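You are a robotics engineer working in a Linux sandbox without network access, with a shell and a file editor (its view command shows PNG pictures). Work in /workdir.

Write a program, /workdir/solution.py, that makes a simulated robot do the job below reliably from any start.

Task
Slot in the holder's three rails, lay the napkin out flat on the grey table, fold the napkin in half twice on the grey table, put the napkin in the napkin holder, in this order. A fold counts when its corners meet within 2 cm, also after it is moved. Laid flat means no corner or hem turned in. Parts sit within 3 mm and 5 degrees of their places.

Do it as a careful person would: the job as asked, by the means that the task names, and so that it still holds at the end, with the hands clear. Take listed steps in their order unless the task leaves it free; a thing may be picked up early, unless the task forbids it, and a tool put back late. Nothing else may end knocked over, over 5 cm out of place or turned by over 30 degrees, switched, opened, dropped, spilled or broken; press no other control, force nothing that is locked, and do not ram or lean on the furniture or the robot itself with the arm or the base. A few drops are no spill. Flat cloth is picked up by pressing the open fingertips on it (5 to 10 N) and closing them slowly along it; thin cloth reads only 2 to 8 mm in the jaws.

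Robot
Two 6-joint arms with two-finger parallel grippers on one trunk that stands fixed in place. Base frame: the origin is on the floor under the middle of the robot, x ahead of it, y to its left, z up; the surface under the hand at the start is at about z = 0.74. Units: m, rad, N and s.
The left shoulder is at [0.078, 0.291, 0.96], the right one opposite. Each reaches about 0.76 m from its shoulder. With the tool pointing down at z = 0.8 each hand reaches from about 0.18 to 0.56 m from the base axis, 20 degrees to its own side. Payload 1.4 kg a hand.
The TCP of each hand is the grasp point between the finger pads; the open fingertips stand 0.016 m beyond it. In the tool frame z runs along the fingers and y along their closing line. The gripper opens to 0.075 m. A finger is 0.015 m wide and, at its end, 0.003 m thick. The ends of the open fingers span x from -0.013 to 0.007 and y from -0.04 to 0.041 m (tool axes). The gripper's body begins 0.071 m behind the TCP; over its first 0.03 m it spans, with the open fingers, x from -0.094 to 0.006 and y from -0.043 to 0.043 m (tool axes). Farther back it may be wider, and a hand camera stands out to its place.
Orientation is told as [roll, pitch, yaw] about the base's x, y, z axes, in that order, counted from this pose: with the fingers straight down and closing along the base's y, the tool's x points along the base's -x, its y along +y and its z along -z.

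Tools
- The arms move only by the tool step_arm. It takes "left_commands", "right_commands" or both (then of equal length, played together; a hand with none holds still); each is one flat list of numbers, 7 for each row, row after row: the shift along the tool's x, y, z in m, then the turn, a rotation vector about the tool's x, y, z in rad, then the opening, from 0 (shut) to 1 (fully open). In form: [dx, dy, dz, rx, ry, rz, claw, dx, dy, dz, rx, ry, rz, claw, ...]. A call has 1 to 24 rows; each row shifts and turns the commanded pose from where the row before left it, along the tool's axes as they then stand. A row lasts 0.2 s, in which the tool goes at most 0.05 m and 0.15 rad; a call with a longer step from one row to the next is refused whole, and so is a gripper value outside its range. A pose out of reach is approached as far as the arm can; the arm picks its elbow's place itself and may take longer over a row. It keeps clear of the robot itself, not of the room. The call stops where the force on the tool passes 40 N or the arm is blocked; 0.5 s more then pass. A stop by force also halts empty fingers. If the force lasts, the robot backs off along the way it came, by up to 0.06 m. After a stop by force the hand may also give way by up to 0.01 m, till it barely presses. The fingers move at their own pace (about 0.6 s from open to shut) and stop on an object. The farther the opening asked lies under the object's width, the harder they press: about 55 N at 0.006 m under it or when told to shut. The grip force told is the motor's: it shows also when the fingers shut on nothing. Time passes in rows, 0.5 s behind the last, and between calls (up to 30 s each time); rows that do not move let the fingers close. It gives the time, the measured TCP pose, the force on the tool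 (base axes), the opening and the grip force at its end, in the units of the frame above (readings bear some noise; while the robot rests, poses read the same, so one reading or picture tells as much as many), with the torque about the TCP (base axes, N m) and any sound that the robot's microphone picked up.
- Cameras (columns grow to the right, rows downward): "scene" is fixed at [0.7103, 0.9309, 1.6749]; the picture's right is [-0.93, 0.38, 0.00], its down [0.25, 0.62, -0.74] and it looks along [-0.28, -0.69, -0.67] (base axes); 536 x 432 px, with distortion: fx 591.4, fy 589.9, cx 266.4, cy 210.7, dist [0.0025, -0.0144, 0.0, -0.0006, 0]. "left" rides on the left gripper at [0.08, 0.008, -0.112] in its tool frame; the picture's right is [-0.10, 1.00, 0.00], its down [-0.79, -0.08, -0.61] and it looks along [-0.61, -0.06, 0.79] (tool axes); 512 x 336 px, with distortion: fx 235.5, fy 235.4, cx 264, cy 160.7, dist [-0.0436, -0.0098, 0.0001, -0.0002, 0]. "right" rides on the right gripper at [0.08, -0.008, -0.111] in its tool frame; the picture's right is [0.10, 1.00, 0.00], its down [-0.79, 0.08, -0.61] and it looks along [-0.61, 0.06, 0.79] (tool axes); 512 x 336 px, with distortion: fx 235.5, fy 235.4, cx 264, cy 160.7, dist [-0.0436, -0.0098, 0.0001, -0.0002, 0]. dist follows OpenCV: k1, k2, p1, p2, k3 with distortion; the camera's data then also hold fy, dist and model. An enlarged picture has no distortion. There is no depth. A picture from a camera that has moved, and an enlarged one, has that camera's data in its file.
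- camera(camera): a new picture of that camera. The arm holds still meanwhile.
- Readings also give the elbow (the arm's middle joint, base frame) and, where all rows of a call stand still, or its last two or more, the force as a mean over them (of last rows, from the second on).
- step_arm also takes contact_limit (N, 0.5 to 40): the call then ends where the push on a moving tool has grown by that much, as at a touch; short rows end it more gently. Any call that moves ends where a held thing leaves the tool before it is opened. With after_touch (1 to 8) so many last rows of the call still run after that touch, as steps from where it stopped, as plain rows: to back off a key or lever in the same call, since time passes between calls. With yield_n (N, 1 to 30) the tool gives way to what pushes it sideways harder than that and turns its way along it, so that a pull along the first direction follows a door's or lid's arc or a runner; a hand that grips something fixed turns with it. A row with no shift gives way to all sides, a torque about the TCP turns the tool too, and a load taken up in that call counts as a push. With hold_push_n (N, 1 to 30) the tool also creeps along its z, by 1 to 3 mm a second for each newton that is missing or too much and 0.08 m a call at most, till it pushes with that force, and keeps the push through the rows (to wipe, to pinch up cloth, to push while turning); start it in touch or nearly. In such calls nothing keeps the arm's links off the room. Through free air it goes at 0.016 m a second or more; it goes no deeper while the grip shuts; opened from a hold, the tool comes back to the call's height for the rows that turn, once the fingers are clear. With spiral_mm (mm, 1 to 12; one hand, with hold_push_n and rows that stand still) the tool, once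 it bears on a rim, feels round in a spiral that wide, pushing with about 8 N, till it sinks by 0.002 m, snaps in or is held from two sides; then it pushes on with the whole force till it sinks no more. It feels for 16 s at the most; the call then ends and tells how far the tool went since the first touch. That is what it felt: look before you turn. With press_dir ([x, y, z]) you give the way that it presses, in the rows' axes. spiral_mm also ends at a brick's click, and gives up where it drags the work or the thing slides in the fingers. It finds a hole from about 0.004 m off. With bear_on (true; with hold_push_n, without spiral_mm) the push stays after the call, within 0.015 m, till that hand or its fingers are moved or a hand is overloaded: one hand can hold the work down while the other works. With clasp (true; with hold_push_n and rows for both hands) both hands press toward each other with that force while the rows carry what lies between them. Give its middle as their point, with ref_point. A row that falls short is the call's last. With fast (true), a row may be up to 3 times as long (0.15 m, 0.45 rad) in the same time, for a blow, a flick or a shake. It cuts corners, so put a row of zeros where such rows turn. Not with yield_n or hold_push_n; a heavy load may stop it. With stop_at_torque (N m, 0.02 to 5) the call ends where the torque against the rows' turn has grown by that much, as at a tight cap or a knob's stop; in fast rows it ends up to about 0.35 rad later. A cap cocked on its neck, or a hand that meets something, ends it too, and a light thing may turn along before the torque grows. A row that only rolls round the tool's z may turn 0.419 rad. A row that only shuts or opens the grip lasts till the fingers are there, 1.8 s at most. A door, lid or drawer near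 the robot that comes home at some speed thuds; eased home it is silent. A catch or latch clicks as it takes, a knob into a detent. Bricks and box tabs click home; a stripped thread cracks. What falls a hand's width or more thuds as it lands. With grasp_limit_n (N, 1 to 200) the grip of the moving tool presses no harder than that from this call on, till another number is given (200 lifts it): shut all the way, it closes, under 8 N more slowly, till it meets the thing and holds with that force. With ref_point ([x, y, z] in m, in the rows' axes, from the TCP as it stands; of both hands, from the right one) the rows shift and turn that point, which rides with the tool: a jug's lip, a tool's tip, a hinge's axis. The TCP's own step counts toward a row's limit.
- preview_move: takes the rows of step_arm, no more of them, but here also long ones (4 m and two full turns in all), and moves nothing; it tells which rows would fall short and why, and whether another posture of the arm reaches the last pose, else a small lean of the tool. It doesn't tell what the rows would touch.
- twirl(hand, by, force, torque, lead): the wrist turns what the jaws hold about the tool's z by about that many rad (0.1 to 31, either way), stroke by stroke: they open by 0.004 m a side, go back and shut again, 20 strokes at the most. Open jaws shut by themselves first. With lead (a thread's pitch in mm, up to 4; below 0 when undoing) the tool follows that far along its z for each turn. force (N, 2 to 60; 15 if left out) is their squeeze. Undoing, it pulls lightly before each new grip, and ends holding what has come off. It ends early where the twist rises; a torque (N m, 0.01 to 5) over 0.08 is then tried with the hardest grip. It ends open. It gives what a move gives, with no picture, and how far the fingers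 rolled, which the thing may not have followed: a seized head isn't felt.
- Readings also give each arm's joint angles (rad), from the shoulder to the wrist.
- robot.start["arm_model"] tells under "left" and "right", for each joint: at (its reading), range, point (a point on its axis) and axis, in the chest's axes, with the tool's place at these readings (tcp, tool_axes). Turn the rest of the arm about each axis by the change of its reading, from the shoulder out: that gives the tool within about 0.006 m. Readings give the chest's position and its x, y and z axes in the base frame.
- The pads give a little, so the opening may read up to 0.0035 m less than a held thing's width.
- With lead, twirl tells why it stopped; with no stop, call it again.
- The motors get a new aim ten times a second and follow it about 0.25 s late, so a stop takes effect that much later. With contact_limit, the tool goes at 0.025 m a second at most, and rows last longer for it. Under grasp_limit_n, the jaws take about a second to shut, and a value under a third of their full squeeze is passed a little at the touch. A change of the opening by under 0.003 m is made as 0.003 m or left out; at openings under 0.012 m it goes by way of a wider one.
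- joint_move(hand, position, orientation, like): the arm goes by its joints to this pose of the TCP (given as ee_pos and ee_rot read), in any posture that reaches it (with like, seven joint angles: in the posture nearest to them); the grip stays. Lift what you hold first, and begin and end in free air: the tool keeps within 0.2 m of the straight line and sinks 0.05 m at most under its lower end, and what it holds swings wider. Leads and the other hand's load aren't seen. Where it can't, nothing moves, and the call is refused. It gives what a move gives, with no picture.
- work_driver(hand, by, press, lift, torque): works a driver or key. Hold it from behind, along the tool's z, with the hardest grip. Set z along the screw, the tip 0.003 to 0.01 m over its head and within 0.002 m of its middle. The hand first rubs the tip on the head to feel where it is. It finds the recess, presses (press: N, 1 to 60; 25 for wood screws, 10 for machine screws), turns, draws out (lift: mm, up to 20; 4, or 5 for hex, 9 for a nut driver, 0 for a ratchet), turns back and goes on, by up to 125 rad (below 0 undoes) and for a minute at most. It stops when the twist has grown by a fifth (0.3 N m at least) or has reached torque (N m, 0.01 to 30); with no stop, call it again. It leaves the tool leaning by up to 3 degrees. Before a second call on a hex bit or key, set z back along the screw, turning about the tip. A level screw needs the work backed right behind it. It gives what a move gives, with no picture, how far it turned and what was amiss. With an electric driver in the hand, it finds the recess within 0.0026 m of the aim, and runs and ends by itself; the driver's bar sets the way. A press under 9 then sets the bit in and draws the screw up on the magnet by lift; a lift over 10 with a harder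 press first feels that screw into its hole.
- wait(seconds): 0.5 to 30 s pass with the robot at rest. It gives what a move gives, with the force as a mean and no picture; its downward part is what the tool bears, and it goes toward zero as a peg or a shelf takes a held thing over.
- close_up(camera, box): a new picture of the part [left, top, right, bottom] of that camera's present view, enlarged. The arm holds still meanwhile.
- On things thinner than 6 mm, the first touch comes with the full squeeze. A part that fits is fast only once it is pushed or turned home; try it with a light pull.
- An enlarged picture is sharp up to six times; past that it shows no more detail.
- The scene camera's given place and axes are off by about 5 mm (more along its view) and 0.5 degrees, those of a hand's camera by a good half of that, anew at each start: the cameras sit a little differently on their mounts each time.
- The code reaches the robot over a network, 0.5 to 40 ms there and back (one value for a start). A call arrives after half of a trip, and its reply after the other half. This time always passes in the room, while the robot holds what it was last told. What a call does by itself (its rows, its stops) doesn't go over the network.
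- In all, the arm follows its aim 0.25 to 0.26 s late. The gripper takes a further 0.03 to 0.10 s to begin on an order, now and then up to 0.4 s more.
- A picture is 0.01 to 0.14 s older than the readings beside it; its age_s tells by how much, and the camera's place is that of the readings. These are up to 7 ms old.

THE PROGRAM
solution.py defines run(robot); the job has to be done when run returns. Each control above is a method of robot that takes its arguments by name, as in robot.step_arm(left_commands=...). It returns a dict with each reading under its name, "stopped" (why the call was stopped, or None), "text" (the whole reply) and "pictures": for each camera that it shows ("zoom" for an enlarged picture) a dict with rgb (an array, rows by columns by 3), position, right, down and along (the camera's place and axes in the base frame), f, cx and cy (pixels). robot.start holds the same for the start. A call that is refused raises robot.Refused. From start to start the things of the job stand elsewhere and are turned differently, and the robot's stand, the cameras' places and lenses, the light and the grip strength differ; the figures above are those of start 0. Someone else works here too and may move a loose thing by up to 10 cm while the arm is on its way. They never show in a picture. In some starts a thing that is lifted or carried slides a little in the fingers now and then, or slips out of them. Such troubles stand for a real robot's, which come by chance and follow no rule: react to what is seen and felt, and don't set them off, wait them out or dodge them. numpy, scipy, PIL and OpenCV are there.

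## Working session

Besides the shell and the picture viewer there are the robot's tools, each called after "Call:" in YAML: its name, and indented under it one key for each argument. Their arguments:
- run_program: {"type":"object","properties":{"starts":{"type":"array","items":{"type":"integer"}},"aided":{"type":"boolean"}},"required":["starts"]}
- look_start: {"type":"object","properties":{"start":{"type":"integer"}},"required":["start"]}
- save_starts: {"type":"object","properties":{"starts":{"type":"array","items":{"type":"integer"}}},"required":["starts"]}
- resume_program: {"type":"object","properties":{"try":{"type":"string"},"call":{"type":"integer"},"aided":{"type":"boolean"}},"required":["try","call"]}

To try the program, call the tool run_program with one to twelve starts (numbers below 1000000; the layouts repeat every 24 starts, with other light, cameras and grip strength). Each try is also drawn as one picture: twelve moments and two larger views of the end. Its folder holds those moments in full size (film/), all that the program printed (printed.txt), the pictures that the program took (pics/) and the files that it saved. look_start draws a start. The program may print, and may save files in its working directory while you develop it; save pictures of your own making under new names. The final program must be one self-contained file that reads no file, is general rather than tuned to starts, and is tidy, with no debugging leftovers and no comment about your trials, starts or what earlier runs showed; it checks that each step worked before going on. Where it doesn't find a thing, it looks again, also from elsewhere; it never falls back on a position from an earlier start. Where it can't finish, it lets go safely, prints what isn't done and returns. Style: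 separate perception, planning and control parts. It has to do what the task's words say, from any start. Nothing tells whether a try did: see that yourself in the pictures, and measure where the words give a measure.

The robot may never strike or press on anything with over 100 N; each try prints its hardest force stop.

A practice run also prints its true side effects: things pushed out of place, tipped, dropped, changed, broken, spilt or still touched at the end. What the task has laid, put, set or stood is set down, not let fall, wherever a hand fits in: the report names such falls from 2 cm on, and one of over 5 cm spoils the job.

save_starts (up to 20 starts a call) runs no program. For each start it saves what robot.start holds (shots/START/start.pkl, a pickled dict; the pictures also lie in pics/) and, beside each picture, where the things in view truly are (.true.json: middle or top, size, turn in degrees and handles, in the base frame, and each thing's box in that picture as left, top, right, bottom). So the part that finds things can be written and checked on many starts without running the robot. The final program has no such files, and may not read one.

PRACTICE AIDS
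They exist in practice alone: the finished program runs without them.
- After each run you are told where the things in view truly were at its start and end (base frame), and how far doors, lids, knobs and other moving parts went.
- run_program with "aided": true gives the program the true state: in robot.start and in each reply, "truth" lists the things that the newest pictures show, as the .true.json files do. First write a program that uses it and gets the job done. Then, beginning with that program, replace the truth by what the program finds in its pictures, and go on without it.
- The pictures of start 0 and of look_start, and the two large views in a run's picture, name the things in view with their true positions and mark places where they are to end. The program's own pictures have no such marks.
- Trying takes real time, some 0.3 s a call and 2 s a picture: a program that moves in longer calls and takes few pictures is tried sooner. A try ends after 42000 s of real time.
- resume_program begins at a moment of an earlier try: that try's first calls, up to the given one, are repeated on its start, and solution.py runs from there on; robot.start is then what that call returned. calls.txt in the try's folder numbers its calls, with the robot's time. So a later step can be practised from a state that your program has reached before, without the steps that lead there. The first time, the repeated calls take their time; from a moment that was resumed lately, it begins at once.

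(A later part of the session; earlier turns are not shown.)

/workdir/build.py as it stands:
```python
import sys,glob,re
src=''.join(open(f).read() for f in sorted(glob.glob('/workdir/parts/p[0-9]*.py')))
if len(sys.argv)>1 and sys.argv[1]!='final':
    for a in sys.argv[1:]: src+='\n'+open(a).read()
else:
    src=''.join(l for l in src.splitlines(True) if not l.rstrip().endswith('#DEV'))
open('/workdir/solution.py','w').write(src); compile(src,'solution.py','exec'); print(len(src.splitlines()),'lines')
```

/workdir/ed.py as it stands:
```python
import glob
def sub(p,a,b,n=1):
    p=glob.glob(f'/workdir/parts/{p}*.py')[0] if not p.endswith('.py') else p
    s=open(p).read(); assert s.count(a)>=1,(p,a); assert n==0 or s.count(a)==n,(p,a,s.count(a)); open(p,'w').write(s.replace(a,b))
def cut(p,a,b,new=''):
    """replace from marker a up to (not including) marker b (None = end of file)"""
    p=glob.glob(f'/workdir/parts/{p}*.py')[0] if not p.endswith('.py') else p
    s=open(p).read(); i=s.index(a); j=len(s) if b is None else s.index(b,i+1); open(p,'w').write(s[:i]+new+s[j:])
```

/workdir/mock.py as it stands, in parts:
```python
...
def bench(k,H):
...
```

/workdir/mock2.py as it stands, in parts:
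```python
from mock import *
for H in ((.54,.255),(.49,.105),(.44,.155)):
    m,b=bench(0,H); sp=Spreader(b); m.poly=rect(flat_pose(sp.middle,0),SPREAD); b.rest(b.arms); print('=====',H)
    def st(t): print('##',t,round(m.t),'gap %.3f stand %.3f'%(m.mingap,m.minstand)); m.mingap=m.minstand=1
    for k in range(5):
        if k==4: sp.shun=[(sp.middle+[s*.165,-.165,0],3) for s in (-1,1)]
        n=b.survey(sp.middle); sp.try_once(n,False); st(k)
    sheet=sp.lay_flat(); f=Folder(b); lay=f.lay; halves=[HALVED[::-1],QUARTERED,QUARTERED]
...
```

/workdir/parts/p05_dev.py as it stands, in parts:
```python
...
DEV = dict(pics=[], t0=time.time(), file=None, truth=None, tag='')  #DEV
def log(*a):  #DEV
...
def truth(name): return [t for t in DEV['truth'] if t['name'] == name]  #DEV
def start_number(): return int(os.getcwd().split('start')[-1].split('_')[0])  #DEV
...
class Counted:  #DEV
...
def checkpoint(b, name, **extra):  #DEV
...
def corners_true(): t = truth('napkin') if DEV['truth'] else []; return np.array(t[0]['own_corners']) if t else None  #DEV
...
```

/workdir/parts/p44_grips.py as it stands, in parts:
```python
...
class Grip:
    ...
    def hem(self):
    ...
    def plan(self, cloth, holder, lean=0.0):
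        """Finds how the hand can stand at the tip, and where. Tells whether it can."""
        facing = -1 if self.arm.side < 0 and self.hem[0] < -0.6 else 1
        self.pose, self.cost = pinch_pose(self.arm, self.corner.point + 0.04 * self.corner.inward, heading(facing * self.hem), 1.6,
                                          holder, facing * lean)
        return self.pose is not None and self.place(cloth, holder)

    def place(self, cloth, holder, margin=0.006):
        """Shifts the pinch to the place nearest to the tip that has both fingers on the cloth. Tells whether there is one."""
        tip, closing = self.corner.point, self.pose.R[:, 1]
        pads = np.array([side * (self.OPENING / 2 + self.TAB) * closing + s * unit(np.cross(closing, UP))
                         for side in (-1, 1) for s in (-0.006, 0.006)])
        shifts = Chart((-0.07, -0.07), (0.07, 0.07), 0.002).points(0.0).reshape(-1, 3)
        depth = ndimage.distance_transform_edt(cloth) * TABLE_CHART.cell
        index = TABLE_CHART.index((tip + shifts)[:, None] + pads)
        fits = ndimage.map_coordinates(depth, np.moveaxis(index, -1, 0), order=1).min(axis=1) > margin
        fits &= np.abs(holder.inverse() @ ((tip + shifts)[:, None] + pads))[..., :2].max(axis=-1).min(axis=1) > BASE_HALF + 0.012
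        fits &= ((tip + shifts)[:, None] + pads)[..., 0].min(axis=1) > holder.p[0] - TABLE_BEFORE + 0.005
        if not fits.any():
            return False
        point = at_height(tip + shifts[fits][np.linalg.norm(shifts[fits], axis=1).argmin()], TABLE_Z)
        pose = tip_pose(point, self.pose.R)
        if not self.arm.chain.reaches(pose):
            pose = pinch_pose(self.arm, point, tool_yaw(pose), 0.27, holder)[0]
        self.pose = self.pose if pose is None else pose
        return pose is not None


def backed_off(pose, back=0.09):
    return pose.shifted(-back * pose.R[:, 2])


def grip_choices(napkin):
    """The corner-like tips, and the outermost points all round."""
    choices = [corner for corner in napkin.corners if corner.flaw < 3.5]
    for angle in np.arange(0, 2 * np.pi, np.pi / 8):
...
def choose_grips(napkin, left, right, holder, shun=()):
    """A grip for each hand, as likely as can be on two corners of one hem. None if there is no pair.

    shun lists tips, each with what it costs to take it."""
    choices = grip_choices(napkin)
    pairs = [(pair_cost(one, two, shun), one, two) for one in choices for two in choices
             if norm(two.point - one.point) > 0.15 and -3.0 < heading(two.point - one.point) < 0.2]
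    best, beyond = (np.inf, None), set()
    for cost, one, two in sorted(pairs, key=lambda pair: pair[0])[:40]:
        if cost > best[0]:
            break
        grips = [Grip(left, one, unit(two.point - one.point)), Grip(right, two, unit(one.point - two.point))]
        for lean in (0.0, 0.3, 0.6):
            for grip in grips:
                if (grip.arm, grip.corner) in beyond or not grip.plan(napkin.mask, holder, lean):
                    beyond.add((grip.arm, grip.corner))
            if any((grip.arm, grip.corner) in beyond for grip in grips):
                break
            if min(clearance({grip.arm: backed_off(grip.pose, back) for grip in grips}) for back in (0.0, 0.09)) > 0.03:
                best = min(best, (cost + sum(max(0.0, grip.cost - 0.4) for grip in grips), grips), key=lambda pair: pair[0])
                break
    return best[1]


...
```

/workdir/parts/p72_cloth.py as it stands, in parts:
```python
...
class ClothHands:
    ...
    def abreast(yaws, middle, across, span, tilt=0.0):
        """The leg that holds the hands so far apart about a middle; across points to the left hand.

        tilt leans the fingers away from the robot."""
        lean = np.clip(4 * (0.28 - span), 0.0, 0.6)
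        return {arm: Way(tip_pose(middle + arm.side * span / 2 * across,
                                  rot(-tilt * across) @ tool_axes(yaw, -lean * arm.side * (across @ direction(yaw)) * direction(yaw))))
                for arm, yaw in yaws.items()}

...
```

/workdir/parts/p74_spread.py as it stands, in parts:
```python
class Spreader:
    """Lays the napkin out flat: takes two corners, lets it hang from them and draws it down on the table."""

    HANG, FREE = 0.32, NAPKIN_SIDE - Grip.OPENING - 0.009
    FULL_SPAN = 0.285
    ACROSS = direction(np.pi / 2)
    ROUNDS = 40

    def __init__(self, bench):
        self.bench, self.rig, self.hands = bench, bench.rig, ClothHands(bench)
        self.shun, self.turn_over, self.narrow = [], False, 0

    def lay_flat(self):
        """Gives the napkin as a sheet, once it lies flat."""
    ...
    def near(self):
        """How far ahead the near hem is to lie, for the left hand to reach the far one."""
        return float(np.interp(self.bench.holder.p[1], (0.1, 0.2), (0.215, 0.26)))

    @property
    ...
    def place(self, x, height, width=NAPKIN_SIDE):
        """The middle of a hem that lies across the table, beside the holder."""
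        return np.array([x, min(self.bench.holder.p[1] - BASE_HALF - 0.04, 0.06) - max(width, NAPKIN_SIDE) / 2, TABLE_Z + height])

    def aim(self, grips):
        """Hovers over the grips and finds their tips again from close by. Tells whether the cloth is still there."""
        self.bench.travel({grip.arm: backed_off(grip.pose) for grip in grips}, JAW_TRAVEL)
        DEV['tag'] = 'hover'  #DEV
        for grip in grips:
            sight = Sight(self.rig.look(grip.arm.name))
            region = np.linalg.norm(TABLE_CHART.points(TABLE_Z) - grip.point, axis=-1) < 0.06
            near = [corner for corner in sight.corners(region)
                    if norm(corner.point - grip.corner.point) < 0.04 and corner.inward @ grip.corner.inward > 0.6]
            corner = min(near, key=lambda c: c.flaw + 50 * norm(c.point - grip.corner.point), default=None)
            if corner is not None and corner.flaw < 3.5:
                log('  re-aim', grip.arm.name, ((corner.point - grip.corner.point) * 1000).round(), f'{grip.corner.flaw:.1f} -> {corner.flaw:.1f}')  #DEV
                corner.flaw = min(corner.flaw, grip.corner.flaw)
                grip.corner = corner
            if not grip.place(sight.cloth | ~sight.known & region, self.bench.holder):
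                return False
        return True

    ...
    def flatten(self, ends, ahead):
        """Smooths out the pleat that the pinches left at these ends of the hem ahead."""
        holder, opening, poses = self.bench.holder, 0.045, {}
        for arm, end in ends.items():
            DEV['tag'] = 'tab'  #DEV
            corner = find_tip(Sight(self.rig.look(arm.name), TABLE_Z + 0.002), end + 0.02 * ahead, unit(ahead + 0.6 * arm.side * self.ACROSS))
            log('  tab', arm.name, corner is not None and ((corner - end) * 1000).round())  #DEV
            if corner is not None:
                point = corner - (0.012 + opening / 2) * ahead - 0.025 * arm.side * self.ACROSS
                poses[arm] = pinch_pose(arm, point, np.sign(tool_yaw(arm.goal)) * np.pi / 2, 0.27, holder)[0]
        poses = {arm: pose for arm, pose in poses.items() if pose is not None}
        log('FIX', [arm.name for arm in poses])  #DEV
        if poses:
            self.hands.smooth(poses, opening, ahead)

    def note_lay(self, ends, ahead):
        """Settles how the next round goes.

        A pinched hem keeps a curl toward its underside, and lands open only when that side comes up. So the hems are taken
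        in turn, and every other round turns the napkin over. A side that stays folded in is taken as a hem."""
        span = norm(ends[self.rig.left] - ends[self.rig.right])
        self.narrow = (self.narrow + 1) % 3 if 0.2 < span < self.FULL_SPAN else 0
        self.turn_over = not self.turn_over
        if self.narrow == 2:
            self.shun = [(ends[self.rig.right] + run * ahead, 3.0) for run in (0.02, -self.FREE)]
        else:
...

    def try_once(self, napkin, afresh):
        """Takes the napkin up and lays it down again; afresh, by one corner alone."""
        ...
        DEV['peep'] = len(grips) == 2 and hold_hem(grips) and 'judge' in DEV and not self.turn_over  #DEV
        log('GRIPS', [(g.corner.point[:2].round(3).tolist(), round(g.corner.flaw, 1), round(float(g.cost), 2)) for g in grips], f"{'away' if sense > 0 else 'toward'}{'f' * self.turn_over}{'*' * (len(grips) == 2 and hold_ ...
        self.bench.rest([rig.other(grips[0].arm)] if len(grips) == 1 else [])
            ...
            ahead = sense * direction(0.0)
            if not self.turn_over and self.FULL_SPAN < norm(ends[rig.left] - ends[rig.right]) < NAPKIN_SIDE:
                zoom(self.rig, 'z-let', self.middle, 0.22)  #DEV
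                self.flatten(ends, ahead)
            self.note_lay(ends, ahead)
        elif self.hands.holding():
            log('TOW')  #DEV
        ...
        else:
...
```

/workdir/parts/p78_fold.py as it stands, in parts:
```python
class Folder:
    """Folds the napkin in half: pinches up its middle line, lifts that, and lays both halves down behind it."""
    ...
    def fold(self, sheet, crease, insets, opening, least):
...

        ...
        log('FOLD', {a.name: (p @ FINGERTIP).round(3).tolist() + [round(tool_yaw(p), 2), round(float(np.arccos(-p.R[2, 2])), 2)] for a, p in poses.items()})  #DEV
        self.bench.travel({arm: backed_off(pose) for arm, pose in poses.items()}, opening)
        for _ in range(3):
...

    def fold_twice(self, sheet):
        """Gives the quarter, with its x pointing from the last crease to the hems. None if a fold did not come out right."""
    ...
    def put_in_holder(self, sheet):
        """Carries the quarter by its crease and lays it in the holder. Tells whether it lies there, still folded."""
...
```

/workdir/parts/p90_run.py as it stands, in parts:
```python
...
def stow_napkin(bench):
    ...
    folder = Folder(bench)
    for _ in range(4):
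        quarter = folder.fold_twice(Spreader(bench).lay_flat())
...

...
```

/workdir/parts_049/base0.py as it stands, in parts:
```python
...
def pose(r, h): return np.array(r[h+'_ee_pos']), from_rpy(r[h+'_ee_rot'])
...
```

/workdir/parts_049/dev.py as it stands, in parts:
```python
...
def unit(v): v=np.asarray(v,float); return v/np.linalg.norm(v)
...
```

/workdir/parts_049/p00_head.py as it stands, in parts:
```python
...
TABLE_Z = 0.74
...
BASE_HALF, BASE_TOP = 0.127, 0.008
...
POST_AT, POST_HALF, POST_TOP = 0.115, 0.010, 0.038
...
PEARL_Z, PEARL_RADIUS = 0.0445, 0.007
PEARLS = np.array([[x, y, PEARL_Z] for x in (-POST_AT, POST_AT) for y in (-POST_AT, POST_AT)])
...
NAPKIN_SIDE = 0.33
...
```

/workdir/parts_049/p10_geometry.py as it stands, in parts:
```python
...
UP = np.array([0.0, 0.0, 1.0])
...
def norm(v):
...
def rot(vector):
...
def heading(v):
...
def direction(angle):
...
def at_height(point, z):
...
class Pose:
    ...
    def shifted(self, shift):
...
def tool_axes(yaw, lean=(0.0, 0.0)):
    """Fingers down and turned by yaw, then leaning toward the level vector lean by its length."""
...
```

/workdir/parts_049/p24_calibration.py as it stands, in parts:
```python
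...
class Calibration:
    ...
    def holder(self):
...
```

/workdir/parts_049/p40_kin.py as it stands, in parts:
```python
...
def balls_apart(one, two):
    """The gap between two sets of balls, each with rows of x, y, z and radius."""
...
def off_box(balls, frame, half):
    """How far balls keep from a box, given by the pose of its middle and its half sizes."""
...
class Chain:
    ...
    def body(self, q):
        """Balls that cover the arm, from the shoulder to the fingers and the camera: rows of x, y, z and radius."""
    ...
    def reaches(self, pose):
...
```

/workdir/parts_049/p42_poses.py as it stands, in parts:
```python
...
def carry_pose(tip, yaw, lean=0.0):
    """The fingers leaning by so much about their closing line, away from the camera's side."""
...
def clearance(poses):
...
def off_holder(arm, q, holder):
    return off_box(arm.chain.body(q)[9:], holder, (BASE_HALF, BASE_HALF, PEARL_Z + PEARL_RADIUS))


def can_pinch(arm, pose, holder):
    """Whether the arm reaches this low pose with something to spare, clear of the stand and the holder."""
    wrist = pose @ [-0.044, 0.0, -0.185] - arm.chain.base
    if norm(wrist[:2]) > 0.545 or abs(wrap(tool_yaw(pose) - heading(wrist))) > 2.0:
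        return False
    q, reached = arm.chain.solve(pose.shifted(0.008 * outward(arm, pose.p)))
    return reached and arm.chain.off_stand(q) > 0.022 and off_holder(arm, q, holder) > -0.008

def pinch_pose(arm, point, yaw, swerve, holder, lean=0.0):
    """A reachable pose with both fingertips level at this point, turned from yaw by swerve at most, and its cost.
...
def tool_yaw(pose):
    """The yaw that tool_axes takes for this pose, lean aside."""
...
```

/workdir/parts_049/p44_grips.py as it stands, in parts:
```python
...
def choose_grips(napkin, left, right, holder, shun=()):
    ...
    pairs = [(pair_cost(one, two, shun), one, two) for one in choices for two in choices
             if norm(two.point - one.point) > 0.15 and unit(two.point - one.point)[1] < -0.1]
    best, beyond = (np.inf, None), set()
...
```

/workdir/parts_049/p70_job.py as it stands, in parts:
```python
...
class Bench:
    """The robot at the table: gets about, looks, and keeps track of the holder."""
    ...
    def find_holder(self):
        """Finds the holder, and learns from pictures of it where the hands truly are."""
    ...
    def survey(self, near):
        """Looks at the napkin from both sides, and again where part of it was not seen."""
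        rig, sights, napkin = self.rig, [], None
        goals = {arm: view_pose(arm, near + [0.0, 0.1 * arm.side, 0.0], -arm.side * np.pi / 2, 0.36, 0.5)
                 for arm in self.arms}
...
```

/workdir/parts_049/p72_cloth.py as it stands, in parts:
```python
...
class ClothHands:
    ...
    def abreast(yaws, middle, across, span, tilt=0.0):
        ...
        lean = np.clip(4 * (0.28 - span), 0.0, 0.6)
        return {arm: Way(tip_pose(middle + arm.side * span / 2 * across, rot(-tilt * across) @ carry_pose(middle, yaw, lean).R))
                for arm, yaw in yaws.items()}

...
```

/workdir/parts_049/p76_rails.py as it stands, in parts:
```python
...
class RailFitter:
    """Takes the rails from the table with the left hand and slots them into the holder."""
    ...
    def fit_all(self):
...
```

```bash
cd /workdir && grep -n "backed_off" parts/*.py | cut -c1-170 && cat > e3.py <<'E'
from ed import *
sub('p44','''def backed_off(pose, back=0.09):
    return pose.shifted(-back * pose.R[:, 2])
''','''def backed_off(pose, back=0.09):
    return pose.shifted(-back * pose.R[:, 2])


def hovering(pose):
    return pose.shifted(0.08 * UP)
''')
sub('p44','if min(clearance({grip.arm: backed_off(grip.pose, back) for grip in grips}) for back in (0.0, 0.09)) > 0.03:','if clearance({grip.arm: grip.pose for grip in grips}) > (0.04 if lean < 0.5 else 0.022):')
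sub('p74','{grip.arm: backed_off(grip.pose) for grip in grips}','{grip.arm: hovering(grip.pose) for grip in grips}')
sub('p78','backed_off(pose)','hovering(pose)',2)
sub('p74','- 0.04, 0.06) -','- 0.04, 0.04) -')
sub('mock2.py','    def st(t)',"    sp.hands.stretch=lambda *a:.305\n    def st(t)")
E
python3 e3.py; python3 mock2.py | grep -E "GRIPS|##|UNREACH|=====|FIX|ROUTE|HANG|Error|Trace"
```

```text
parts/p44_grips.py:56:def backed_off(pose, back=0.09):
parts/p44_grips.py:99:            if min(clearance({grip.arm: backed_off(grip.pose, back) for grip in grips}) for back in (0.0, 0.09)) > 0.03:
parts/p46_slots.py:47:    solved = [arm.chain.solve(backed_off(pose, back)) for back in (0.0, 0.04)]
parts/p72_cloth.py:85:                      {arm: Way(backed_off(arm.goal.shifted(0.04 * UP), 0.04)) for arm in arms}, speed=0.025)
parts/p74_spread.py:52:        self.bench.travel({grip.arm: backed_off(grip.pose) for grip in grips}, JAW_TRAVEL)
parts/p76_rails.py:106:        self.bench.travel({arm: backed_off(rail @ grip, 0.08)}, 3 * half[1] + 0.01)
parts/p76_rails.py:117:            rig.go(arm, backed_off(rail @ grip, back), speed=0.02, settle=0.002)
parts/p76_rails.py:138:        self.bench.travel({arm: backed_off(place @ RAIL_GRIP, 0.07)})
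parts/p76_rails.py:139:        rig.move({arm: Way(backed_off(place @ RAIL_GRIP, 0.02))}, {arm: Way(backed_off(place @ RAIL_GRIP, -0.004), push=-2 * UP)},
parts/p76_rails.py:148:            raised = backed_off(arm.goal, 0.008)
parts/p76_rails.py:151:        self.rig.move({arm: Way(backed_off(arm.goal, 0.02))}, {arm: Way(backed_off(arm.goal, 0.07))}, speed=0.02)
parts/p78_fold.py:91:        self.bench.travel({arm: backed_off(pose) for arm, pose in poses.items()}, opening)
parts/p78_fold.py:123:        self.bench.travel({arm: backed_off(pose)}, opening)
===== (0.54, 0.255)
GRIPS [([0.262, 0.041], 0.6, 0.0), ([0.261, -0.292], 0.8, 0.0)] toward*:
HANG span 0.305 yaws [-1.57  1.57]
FIX ['left', 'right']
## 0 43 gap 0.068 stand 0.060
GRIPS [([0.591, 0.039], 0.6, 0.61), ([0.591, -0.291], 0.6, 0.0)] towardf*:
HANG span 0.305 yaws [-1.44  1.57]
## 1 71 gap 0.075 stand 0.085
GRIPS [([0.589, 0.039], 0.3, 0.61), ([0.591, -0.291], 0.7, 0.0)] away*:
HANG span 0.305 yaws [-1.44  1.57]
FIX ['left', 'right']
## 2 109 gap 0.102 stand 0.075
GRIPS [([0.261, 0.04], 0.4, 0.0), ([0.259, -0.291], 0.5, 0.0)] awayf*:
HANG span 0.305 yaws [-1.57  1.57]
## 3 137 gap 0.091 stand 0.075
GRIPS [([0.261, 0.041], 0.6, 0.48), ([0.591, 0.039], 0.4, 0.88)] away:
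  ROUTE gap 0.007 [0] [['left', 'right']]
HANG span 0.305 yaws [-1.58 -1.57]
FIX ['left', 'right']
## 4 184 gap 0.003 stand 0.008
## pre 231 gap 0.093 stand 0.089
## lay 245 gap 0.102 stand 0.021
## pre 285 gap 0.036 stand 0.043
## lay 299 gap 0.058 stand 0.048
## pre 318 gap 0.062 stand 0.078
## lay 336 gap 0.178 stand 0.093
===== (0.49, 0.105)
GRIPS [([0.219, -0.061], 0.6, 0.0), ([0.217, -0.394], 0.7, 0.0)] toward*:
HANG span 0.305 yaws [-1.56  1.54]
FIX ['left', 'right']
## 0 42 gap 0.064 stand 0.017
GRIPS [([0.547, -0.061], 0.4, 0.74), ([0.549, -0.393], 0.5, 0.0)] towardf*:
HANG span 0.305 yaws [-1.31  1.57]
## 1 69 gap 0.069 stand 0.042
GRIPS [([0.543, -0.061], 0.5, 0.61), ([0.547, -0.393], 0.8, 0.0)] away*:
HANG span 0.305 yaws [-1.43  1.57]
FIX ['left', 'right']
## 2 106 gap 0.106 stand 0.079
GRIPS [([0.218, -0.062], 0.5, 0.0), ([0.218, -0.393], 0.5, 0.0)] awayf*:
HANG span 0.305 yaws [-1.57  1.56]
## 3 133 gap 0.092 stand 0.042
GRIPS [([0.217, -0.061], 0.5, 0.56), ([0.547, -0.063], 0.3, 0.56)] away:
  ROUTE gap 0.003 [0] [['left', 'right']]
HANG span 0.305 yaws [-1.54 -1.57]
FIX ['left', 'right']
## 4 173 gap 0.004 stand -0.018
## pre 215 gap 0.108 stand 0.060
## lay 229 gap 0.111 stand 0.021
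## pre 270 gap 0.031 stand 0.047
## lay 283 gap 0.054 stand 0.047
## pre 304 gap 0.062 stand 0.079
## lay 320 gap 0.156 stand 0.093
===== (0.44, 0.155)
GRIPS [([0.242, -0.011], 0.4, 0.0), ([0.24, -0.344], 0.6, 0.0)] toward*:
HANG span 0.305 yaws [-1.61  1.58]
FIX ['left', 'right']
## 0 51 gap 0.071 stand 0.039
GRIPS [([0.571, -0.013], 0.5, 0.61), ([0.571, -0.342], 0.5, 0.0)] towardf*:
HANG span 0.305 yaws [-1.44  1.58]
## 1 88 gap 0.077 stand 0.066
GRIPS [([0.237, -0.011], 0.7, 0.0), ([0.24, -0.343], 0.7, 0.0)] toward*:
HANG span 0.305 yaws [-1.6   1.55]
FIX ['left', 'right']
## 2 135 gap 0.067 stand 0.037
GRIPS [([0.45, -0.012], 4.5, 0.08), ([0.571, -0.343], 0.6, 0.0)] towardf:
HANG span 0.305 yaws [-1.57  1.55]
## 3 171 gap 0.073 stand 0.065
GRIPS [([0.237, -0.013], 0.4, 0.0), ([0.24, -0.343], 0.7, 0.0)] toward*:
HANG span 0.305 yaws [-1.6   1.57]
FIX ['left', 'right']
## 4 221 gap 0.062 stand 0.045
## pre 261 gap 0.069 stand 0.067
## lay 275 gap 0.095 stand 0.025
## pre 315 gap 0.036 stand 0.044
## lay 328 gap 0.061 stand 0.046
## pre 348 gap 0.064 stand 0.079
## lay 364 gap 0.177 stand 0.093
```

```bash
cd /workdir && grep -n "off_holder" parts/*.py | cut -c1-190 && cat > e3.py <<'E'
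from ed import *
sub('p44','''        facing = -1 if self.arm.side < 0 and self.hem[0] < -0.6 else 1
        self.pose, self.cost = pinch_pose(self.arm, self.corner.point + 0.04 * self.corner.inward, heading(facing * self.hem), 1.6,
                                          holder, facing * lean)
''','''        point = self.corner.point + 0.055 * self.corner.inward - 0.025 * self.hem
        self.pose, self.cost = pinch_pose(self.arm, at_height(point, TABLE_Z), heading(self.hem), 1.6, holder, lean)
''')
sub('p44','and -3.0 < heading(two.point - one.point) < 0.2]','and unit(two.point - one.point)[1] < -0.1]')
sub('p44','> (0.04 if lean < 0.5 else 0.022):','> 0.035:')
sub('p44','if not self.arm.chain.reaches(pose):','if not can_pinch(self.arm, pose, holder):')
sub('p72','''span / 2 * across,
                                  rot(-tilt * across) @ tool_axes(yaw, -lean * arm.side * (across @ direction(yaw)) * direction(yaw))))
''','''span / 2 * across, rot(-tilt * across) @ carry_pose(middle, yaw, lean).R))
''')
sub('p42','''    return off_box(arm.chain.body(q)[9:], holder, (BASE_HALF, BASE_HALF, PEARL_Z + PEARL_RADIUS))
''','''    """How far the hand, but for its fingertips, keeps from the holder."""
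    balls = np.delete(arm.chain.body(q)[9:], 8, axis=0)
    return min(off_box(balls, holder, (BASE_HALF, BASE_HALF, POST_TOP)), balls_apart(balls, np.c_[holder @ PEARLS, [0.011] * 4]))
''')
sub('p42','off_holder(arm, q, holder) > -0.008','off_holder(arm, q, holder) > 0.003')
sub('p42','if norm(wrist[:2]) > 0.545 or','if norm(wrist[:2]) > 0.55 or')
sub('p74','''        return float(np.interp(self.bench.holder.p[1], (0.1, 0.2), (0.215, 0.26)))
''','''        x, y, _ = self.bench.holder.p
        return max(np.interp(y, (0.15, 0.2), (0.22, 0.245)), x - TABLE_BEFORE + 0.008)
''')
sub('p74','np.sign(tool_yaw(arm.goal)) * np.pi / 2','-arm.side * np.pi / 2')
cut('p74','    def note_lay','    def try_once')
sub('p74','''            if not self.turn_over and self.FULL_SPAN < norm(ends[rig.left] - ends[rig.right]) < NAPKIN_SIDE:
''','''            if not self.turn_over and self.FULL_SPAN < norm(ends[rig.left] - ends[rig.right]) < NAPKIN_SIDE:
''')
sub('p74','''            self.note_lay(ends, ahead)
''','''            self.shun, self.turn_over = [(end + 0.02 * ahead, 2.0) for end in ends.values()], not self.turn_over
''')
sub('p74','self.shun, self.turn_over, self.narrow = [], False, 0','self.shun, self.turn_over = [], False',2)
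sub('p74',"{'s' * (self.narrow == 2)}",'')
sub('p74','''lets it hang from them and draws it down on the table."""''','''lets it hang from them and draws it down on the table.

    A pinched hem keeps a curl toward its underside, and lands open only when that side comes up. So the hems are taken
    in turn, and every other round turns the napkin over."""''')
sub('mock2.py',"        if k==4: sp.shun=[(sp.middle+[s*.165,-.165,0],3) for s in (-1,1)]\n",'')
sub('mock2.py','range(5)','range(4)'); sub('mock2.py','(.44,.155))','(.44,.155),(.54,.155))')
E
python3 e3.py; python3 mock2.py | grep -E "GRIPS|## [0-9]|UNREACH|=====|FIX|ROUTE|Error|Trace"
```

```text
parts/p42_poses.py:55:def off_holder(arm, q, holder):
parts/p42_poses.py:65:    return reached and arm.chain.off_stand(q) > 0.022 and off_holder(arm, q, holder) > -0.008
===== (0.54, 0.255)
GRIPS [([0.591, 0.043], 0.4, 0.4), ([0.589, -0.295], 0.7, 0.0)] away*:
FIX ['left', 'right']
## 0 43 gap 0.099 stand 0.074
GRIPS [([0.259, 0.041], 0.4, 0.0), ([0.257, -0.291], 0.6, 0.0)] awayf*:
## 1 71 gap 0.094 stand 0.074
GRIPS [([0.26, 0.041], 0.4, 0.0), ([0.259, -0.291], 0.6, 0.0)] toward*:
FIX ['left', 'right']
## 2 111 gap 0.067 stand 0.056
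GRIPS [([0.589, 0.041], 0.4, 0.4), ([0.589, -0.29], 0.7, 0.0)] towardf*:
## 3 138 gap 0.079 stand 0.079
===== (0.49, 0.105)
GRIPS [([0.222, -0.061], 0.7, 0.0), ([0.22, -0.394], 0.7, 0.0)] toward*:
FIX ['left', 'right']
## 0 42 gap 0.064 stand 0.019
GRIPS [([0.549, -0.061], 0.5, 0.48), ([0.551, -0.393], 0.5, 0.0)] towardf*:
## 1 70 gap 0.069 stand 0.044
GRIPS [([0.547, -0.061], 0.4, 0.48), ([0.551, -0.393], 0.7, 0.0)] away*:
FIX ['left', 'right']
## 2 108 gap 0.106 stand 0.079
GRIPS [([0.221, -0.061], 0.5, 0.0), ([0.221, -0.393], 0.5, 0.0)] awayf*:
## 3 134 gap 0.092 stand 0.044
===== (0.44, 0.155)
GRIPS [([0.555, -0.011], 0.3, 0.4), ([0.553, -0.347], 0.6, 0.0)] away*:
FIX ['left', 'right']
## 0 51 gap 0.100 stand 0.075
GRIPS [([0.224, -0.011], 0.5, 0.0), ([0.223, -0.343], 0.6, 0.0)] awayf*:
## 1 86 gap 0.090 stand 0.048
GRIPS [([0.225, -0.009], 0.5, 0.0), ([0.223, -0.343], 0.6, 0.0)] toward*:
FIX ['left', 'right']
## 2 133 gap 0.071 stand 0.024
GRIPS [([0.553, -0.013], 0.3, 0.32), ([0.553, -0.343], 0.5, 0.0)] towardf*:
## 3 169 gap 0.078 stand 0.051
===== (0.54, 0.155)
GRIPS [([0.26, -0.011], 0.6, 0.0), ([0.259, -0.344], 0.8, 0.0)] toward*:
FIX ['left', 'right']
## 0 43 gap 0.073 stand 0.058
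GRIPS [([0.589, -0.013], 0.5, 0.61), ([0.589, -0.343], 0.6, 0.0)] towardf*:
## 1 70 gap 0.081 stand 0.083
GRIPS [([0.585, -0.012], 0.7, 0.61), ([0.589, -0.343], 0.5, 0.0)] away*:
FIX ['left', 'right']
## 2 108 gap 0.104 stand 0.075
GRIPS [([0.259, -0.011], 0.6, 0.0), ([0.256, -0.342], 0.7, 0.0)] awayf*:
## 3 134 gap 0.101 stand 0.075
```

```bash
cd /workdir && cat > exp_full.py <<'E'
def run(robot):
    DEV['limit']=1800; DEV['truth']=robot.start.get('truth'); b=Bench(Counted(robot)); k=start_number()
    def judge(b,sheet,layers):
        DEV['peep']=False; t=truth('napkin')
        if not t: return False
        c=corners_true(); sides=np.linalg.norm(c-np.roll(c,1,0),axis=1); gaps=np.sort(np.linalg.norm(c[:,None]-c[None],axis=-1)[np.triu_indices(4,1)])
        if layers>1:
            DEV['tag']=f'surveyL{layers:.0f}'; b.survey(sheet.frame.p)
            return gaps[1]<.025 if layers==2 else gaps[-1]<.035
        return t[0]['lies_open']>=.96 and sides.min()>.317
    DEV['judge']=judge
    try:
        b.find_holder(); checkpoint(b,'cal'); RailFitter(b).fit_all(); checkpoint(b,'rails')
        for _ in range(3):
            f=Folder(b); q=f.fold_twice(Spreader(b).lay_flat())
            if q is not None: log('DONE',f.put_in_holder(q)); break
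    except KeyboardInterrupt: log('watchdog')
    except Halt as e: log('HALT',e)
    except Exception:
        import traceback; log('ERROR',traceback.format_exc())
E
cp exp_full.py exp.py; python3 build.py exp.py
```

```text
2409 lines
```

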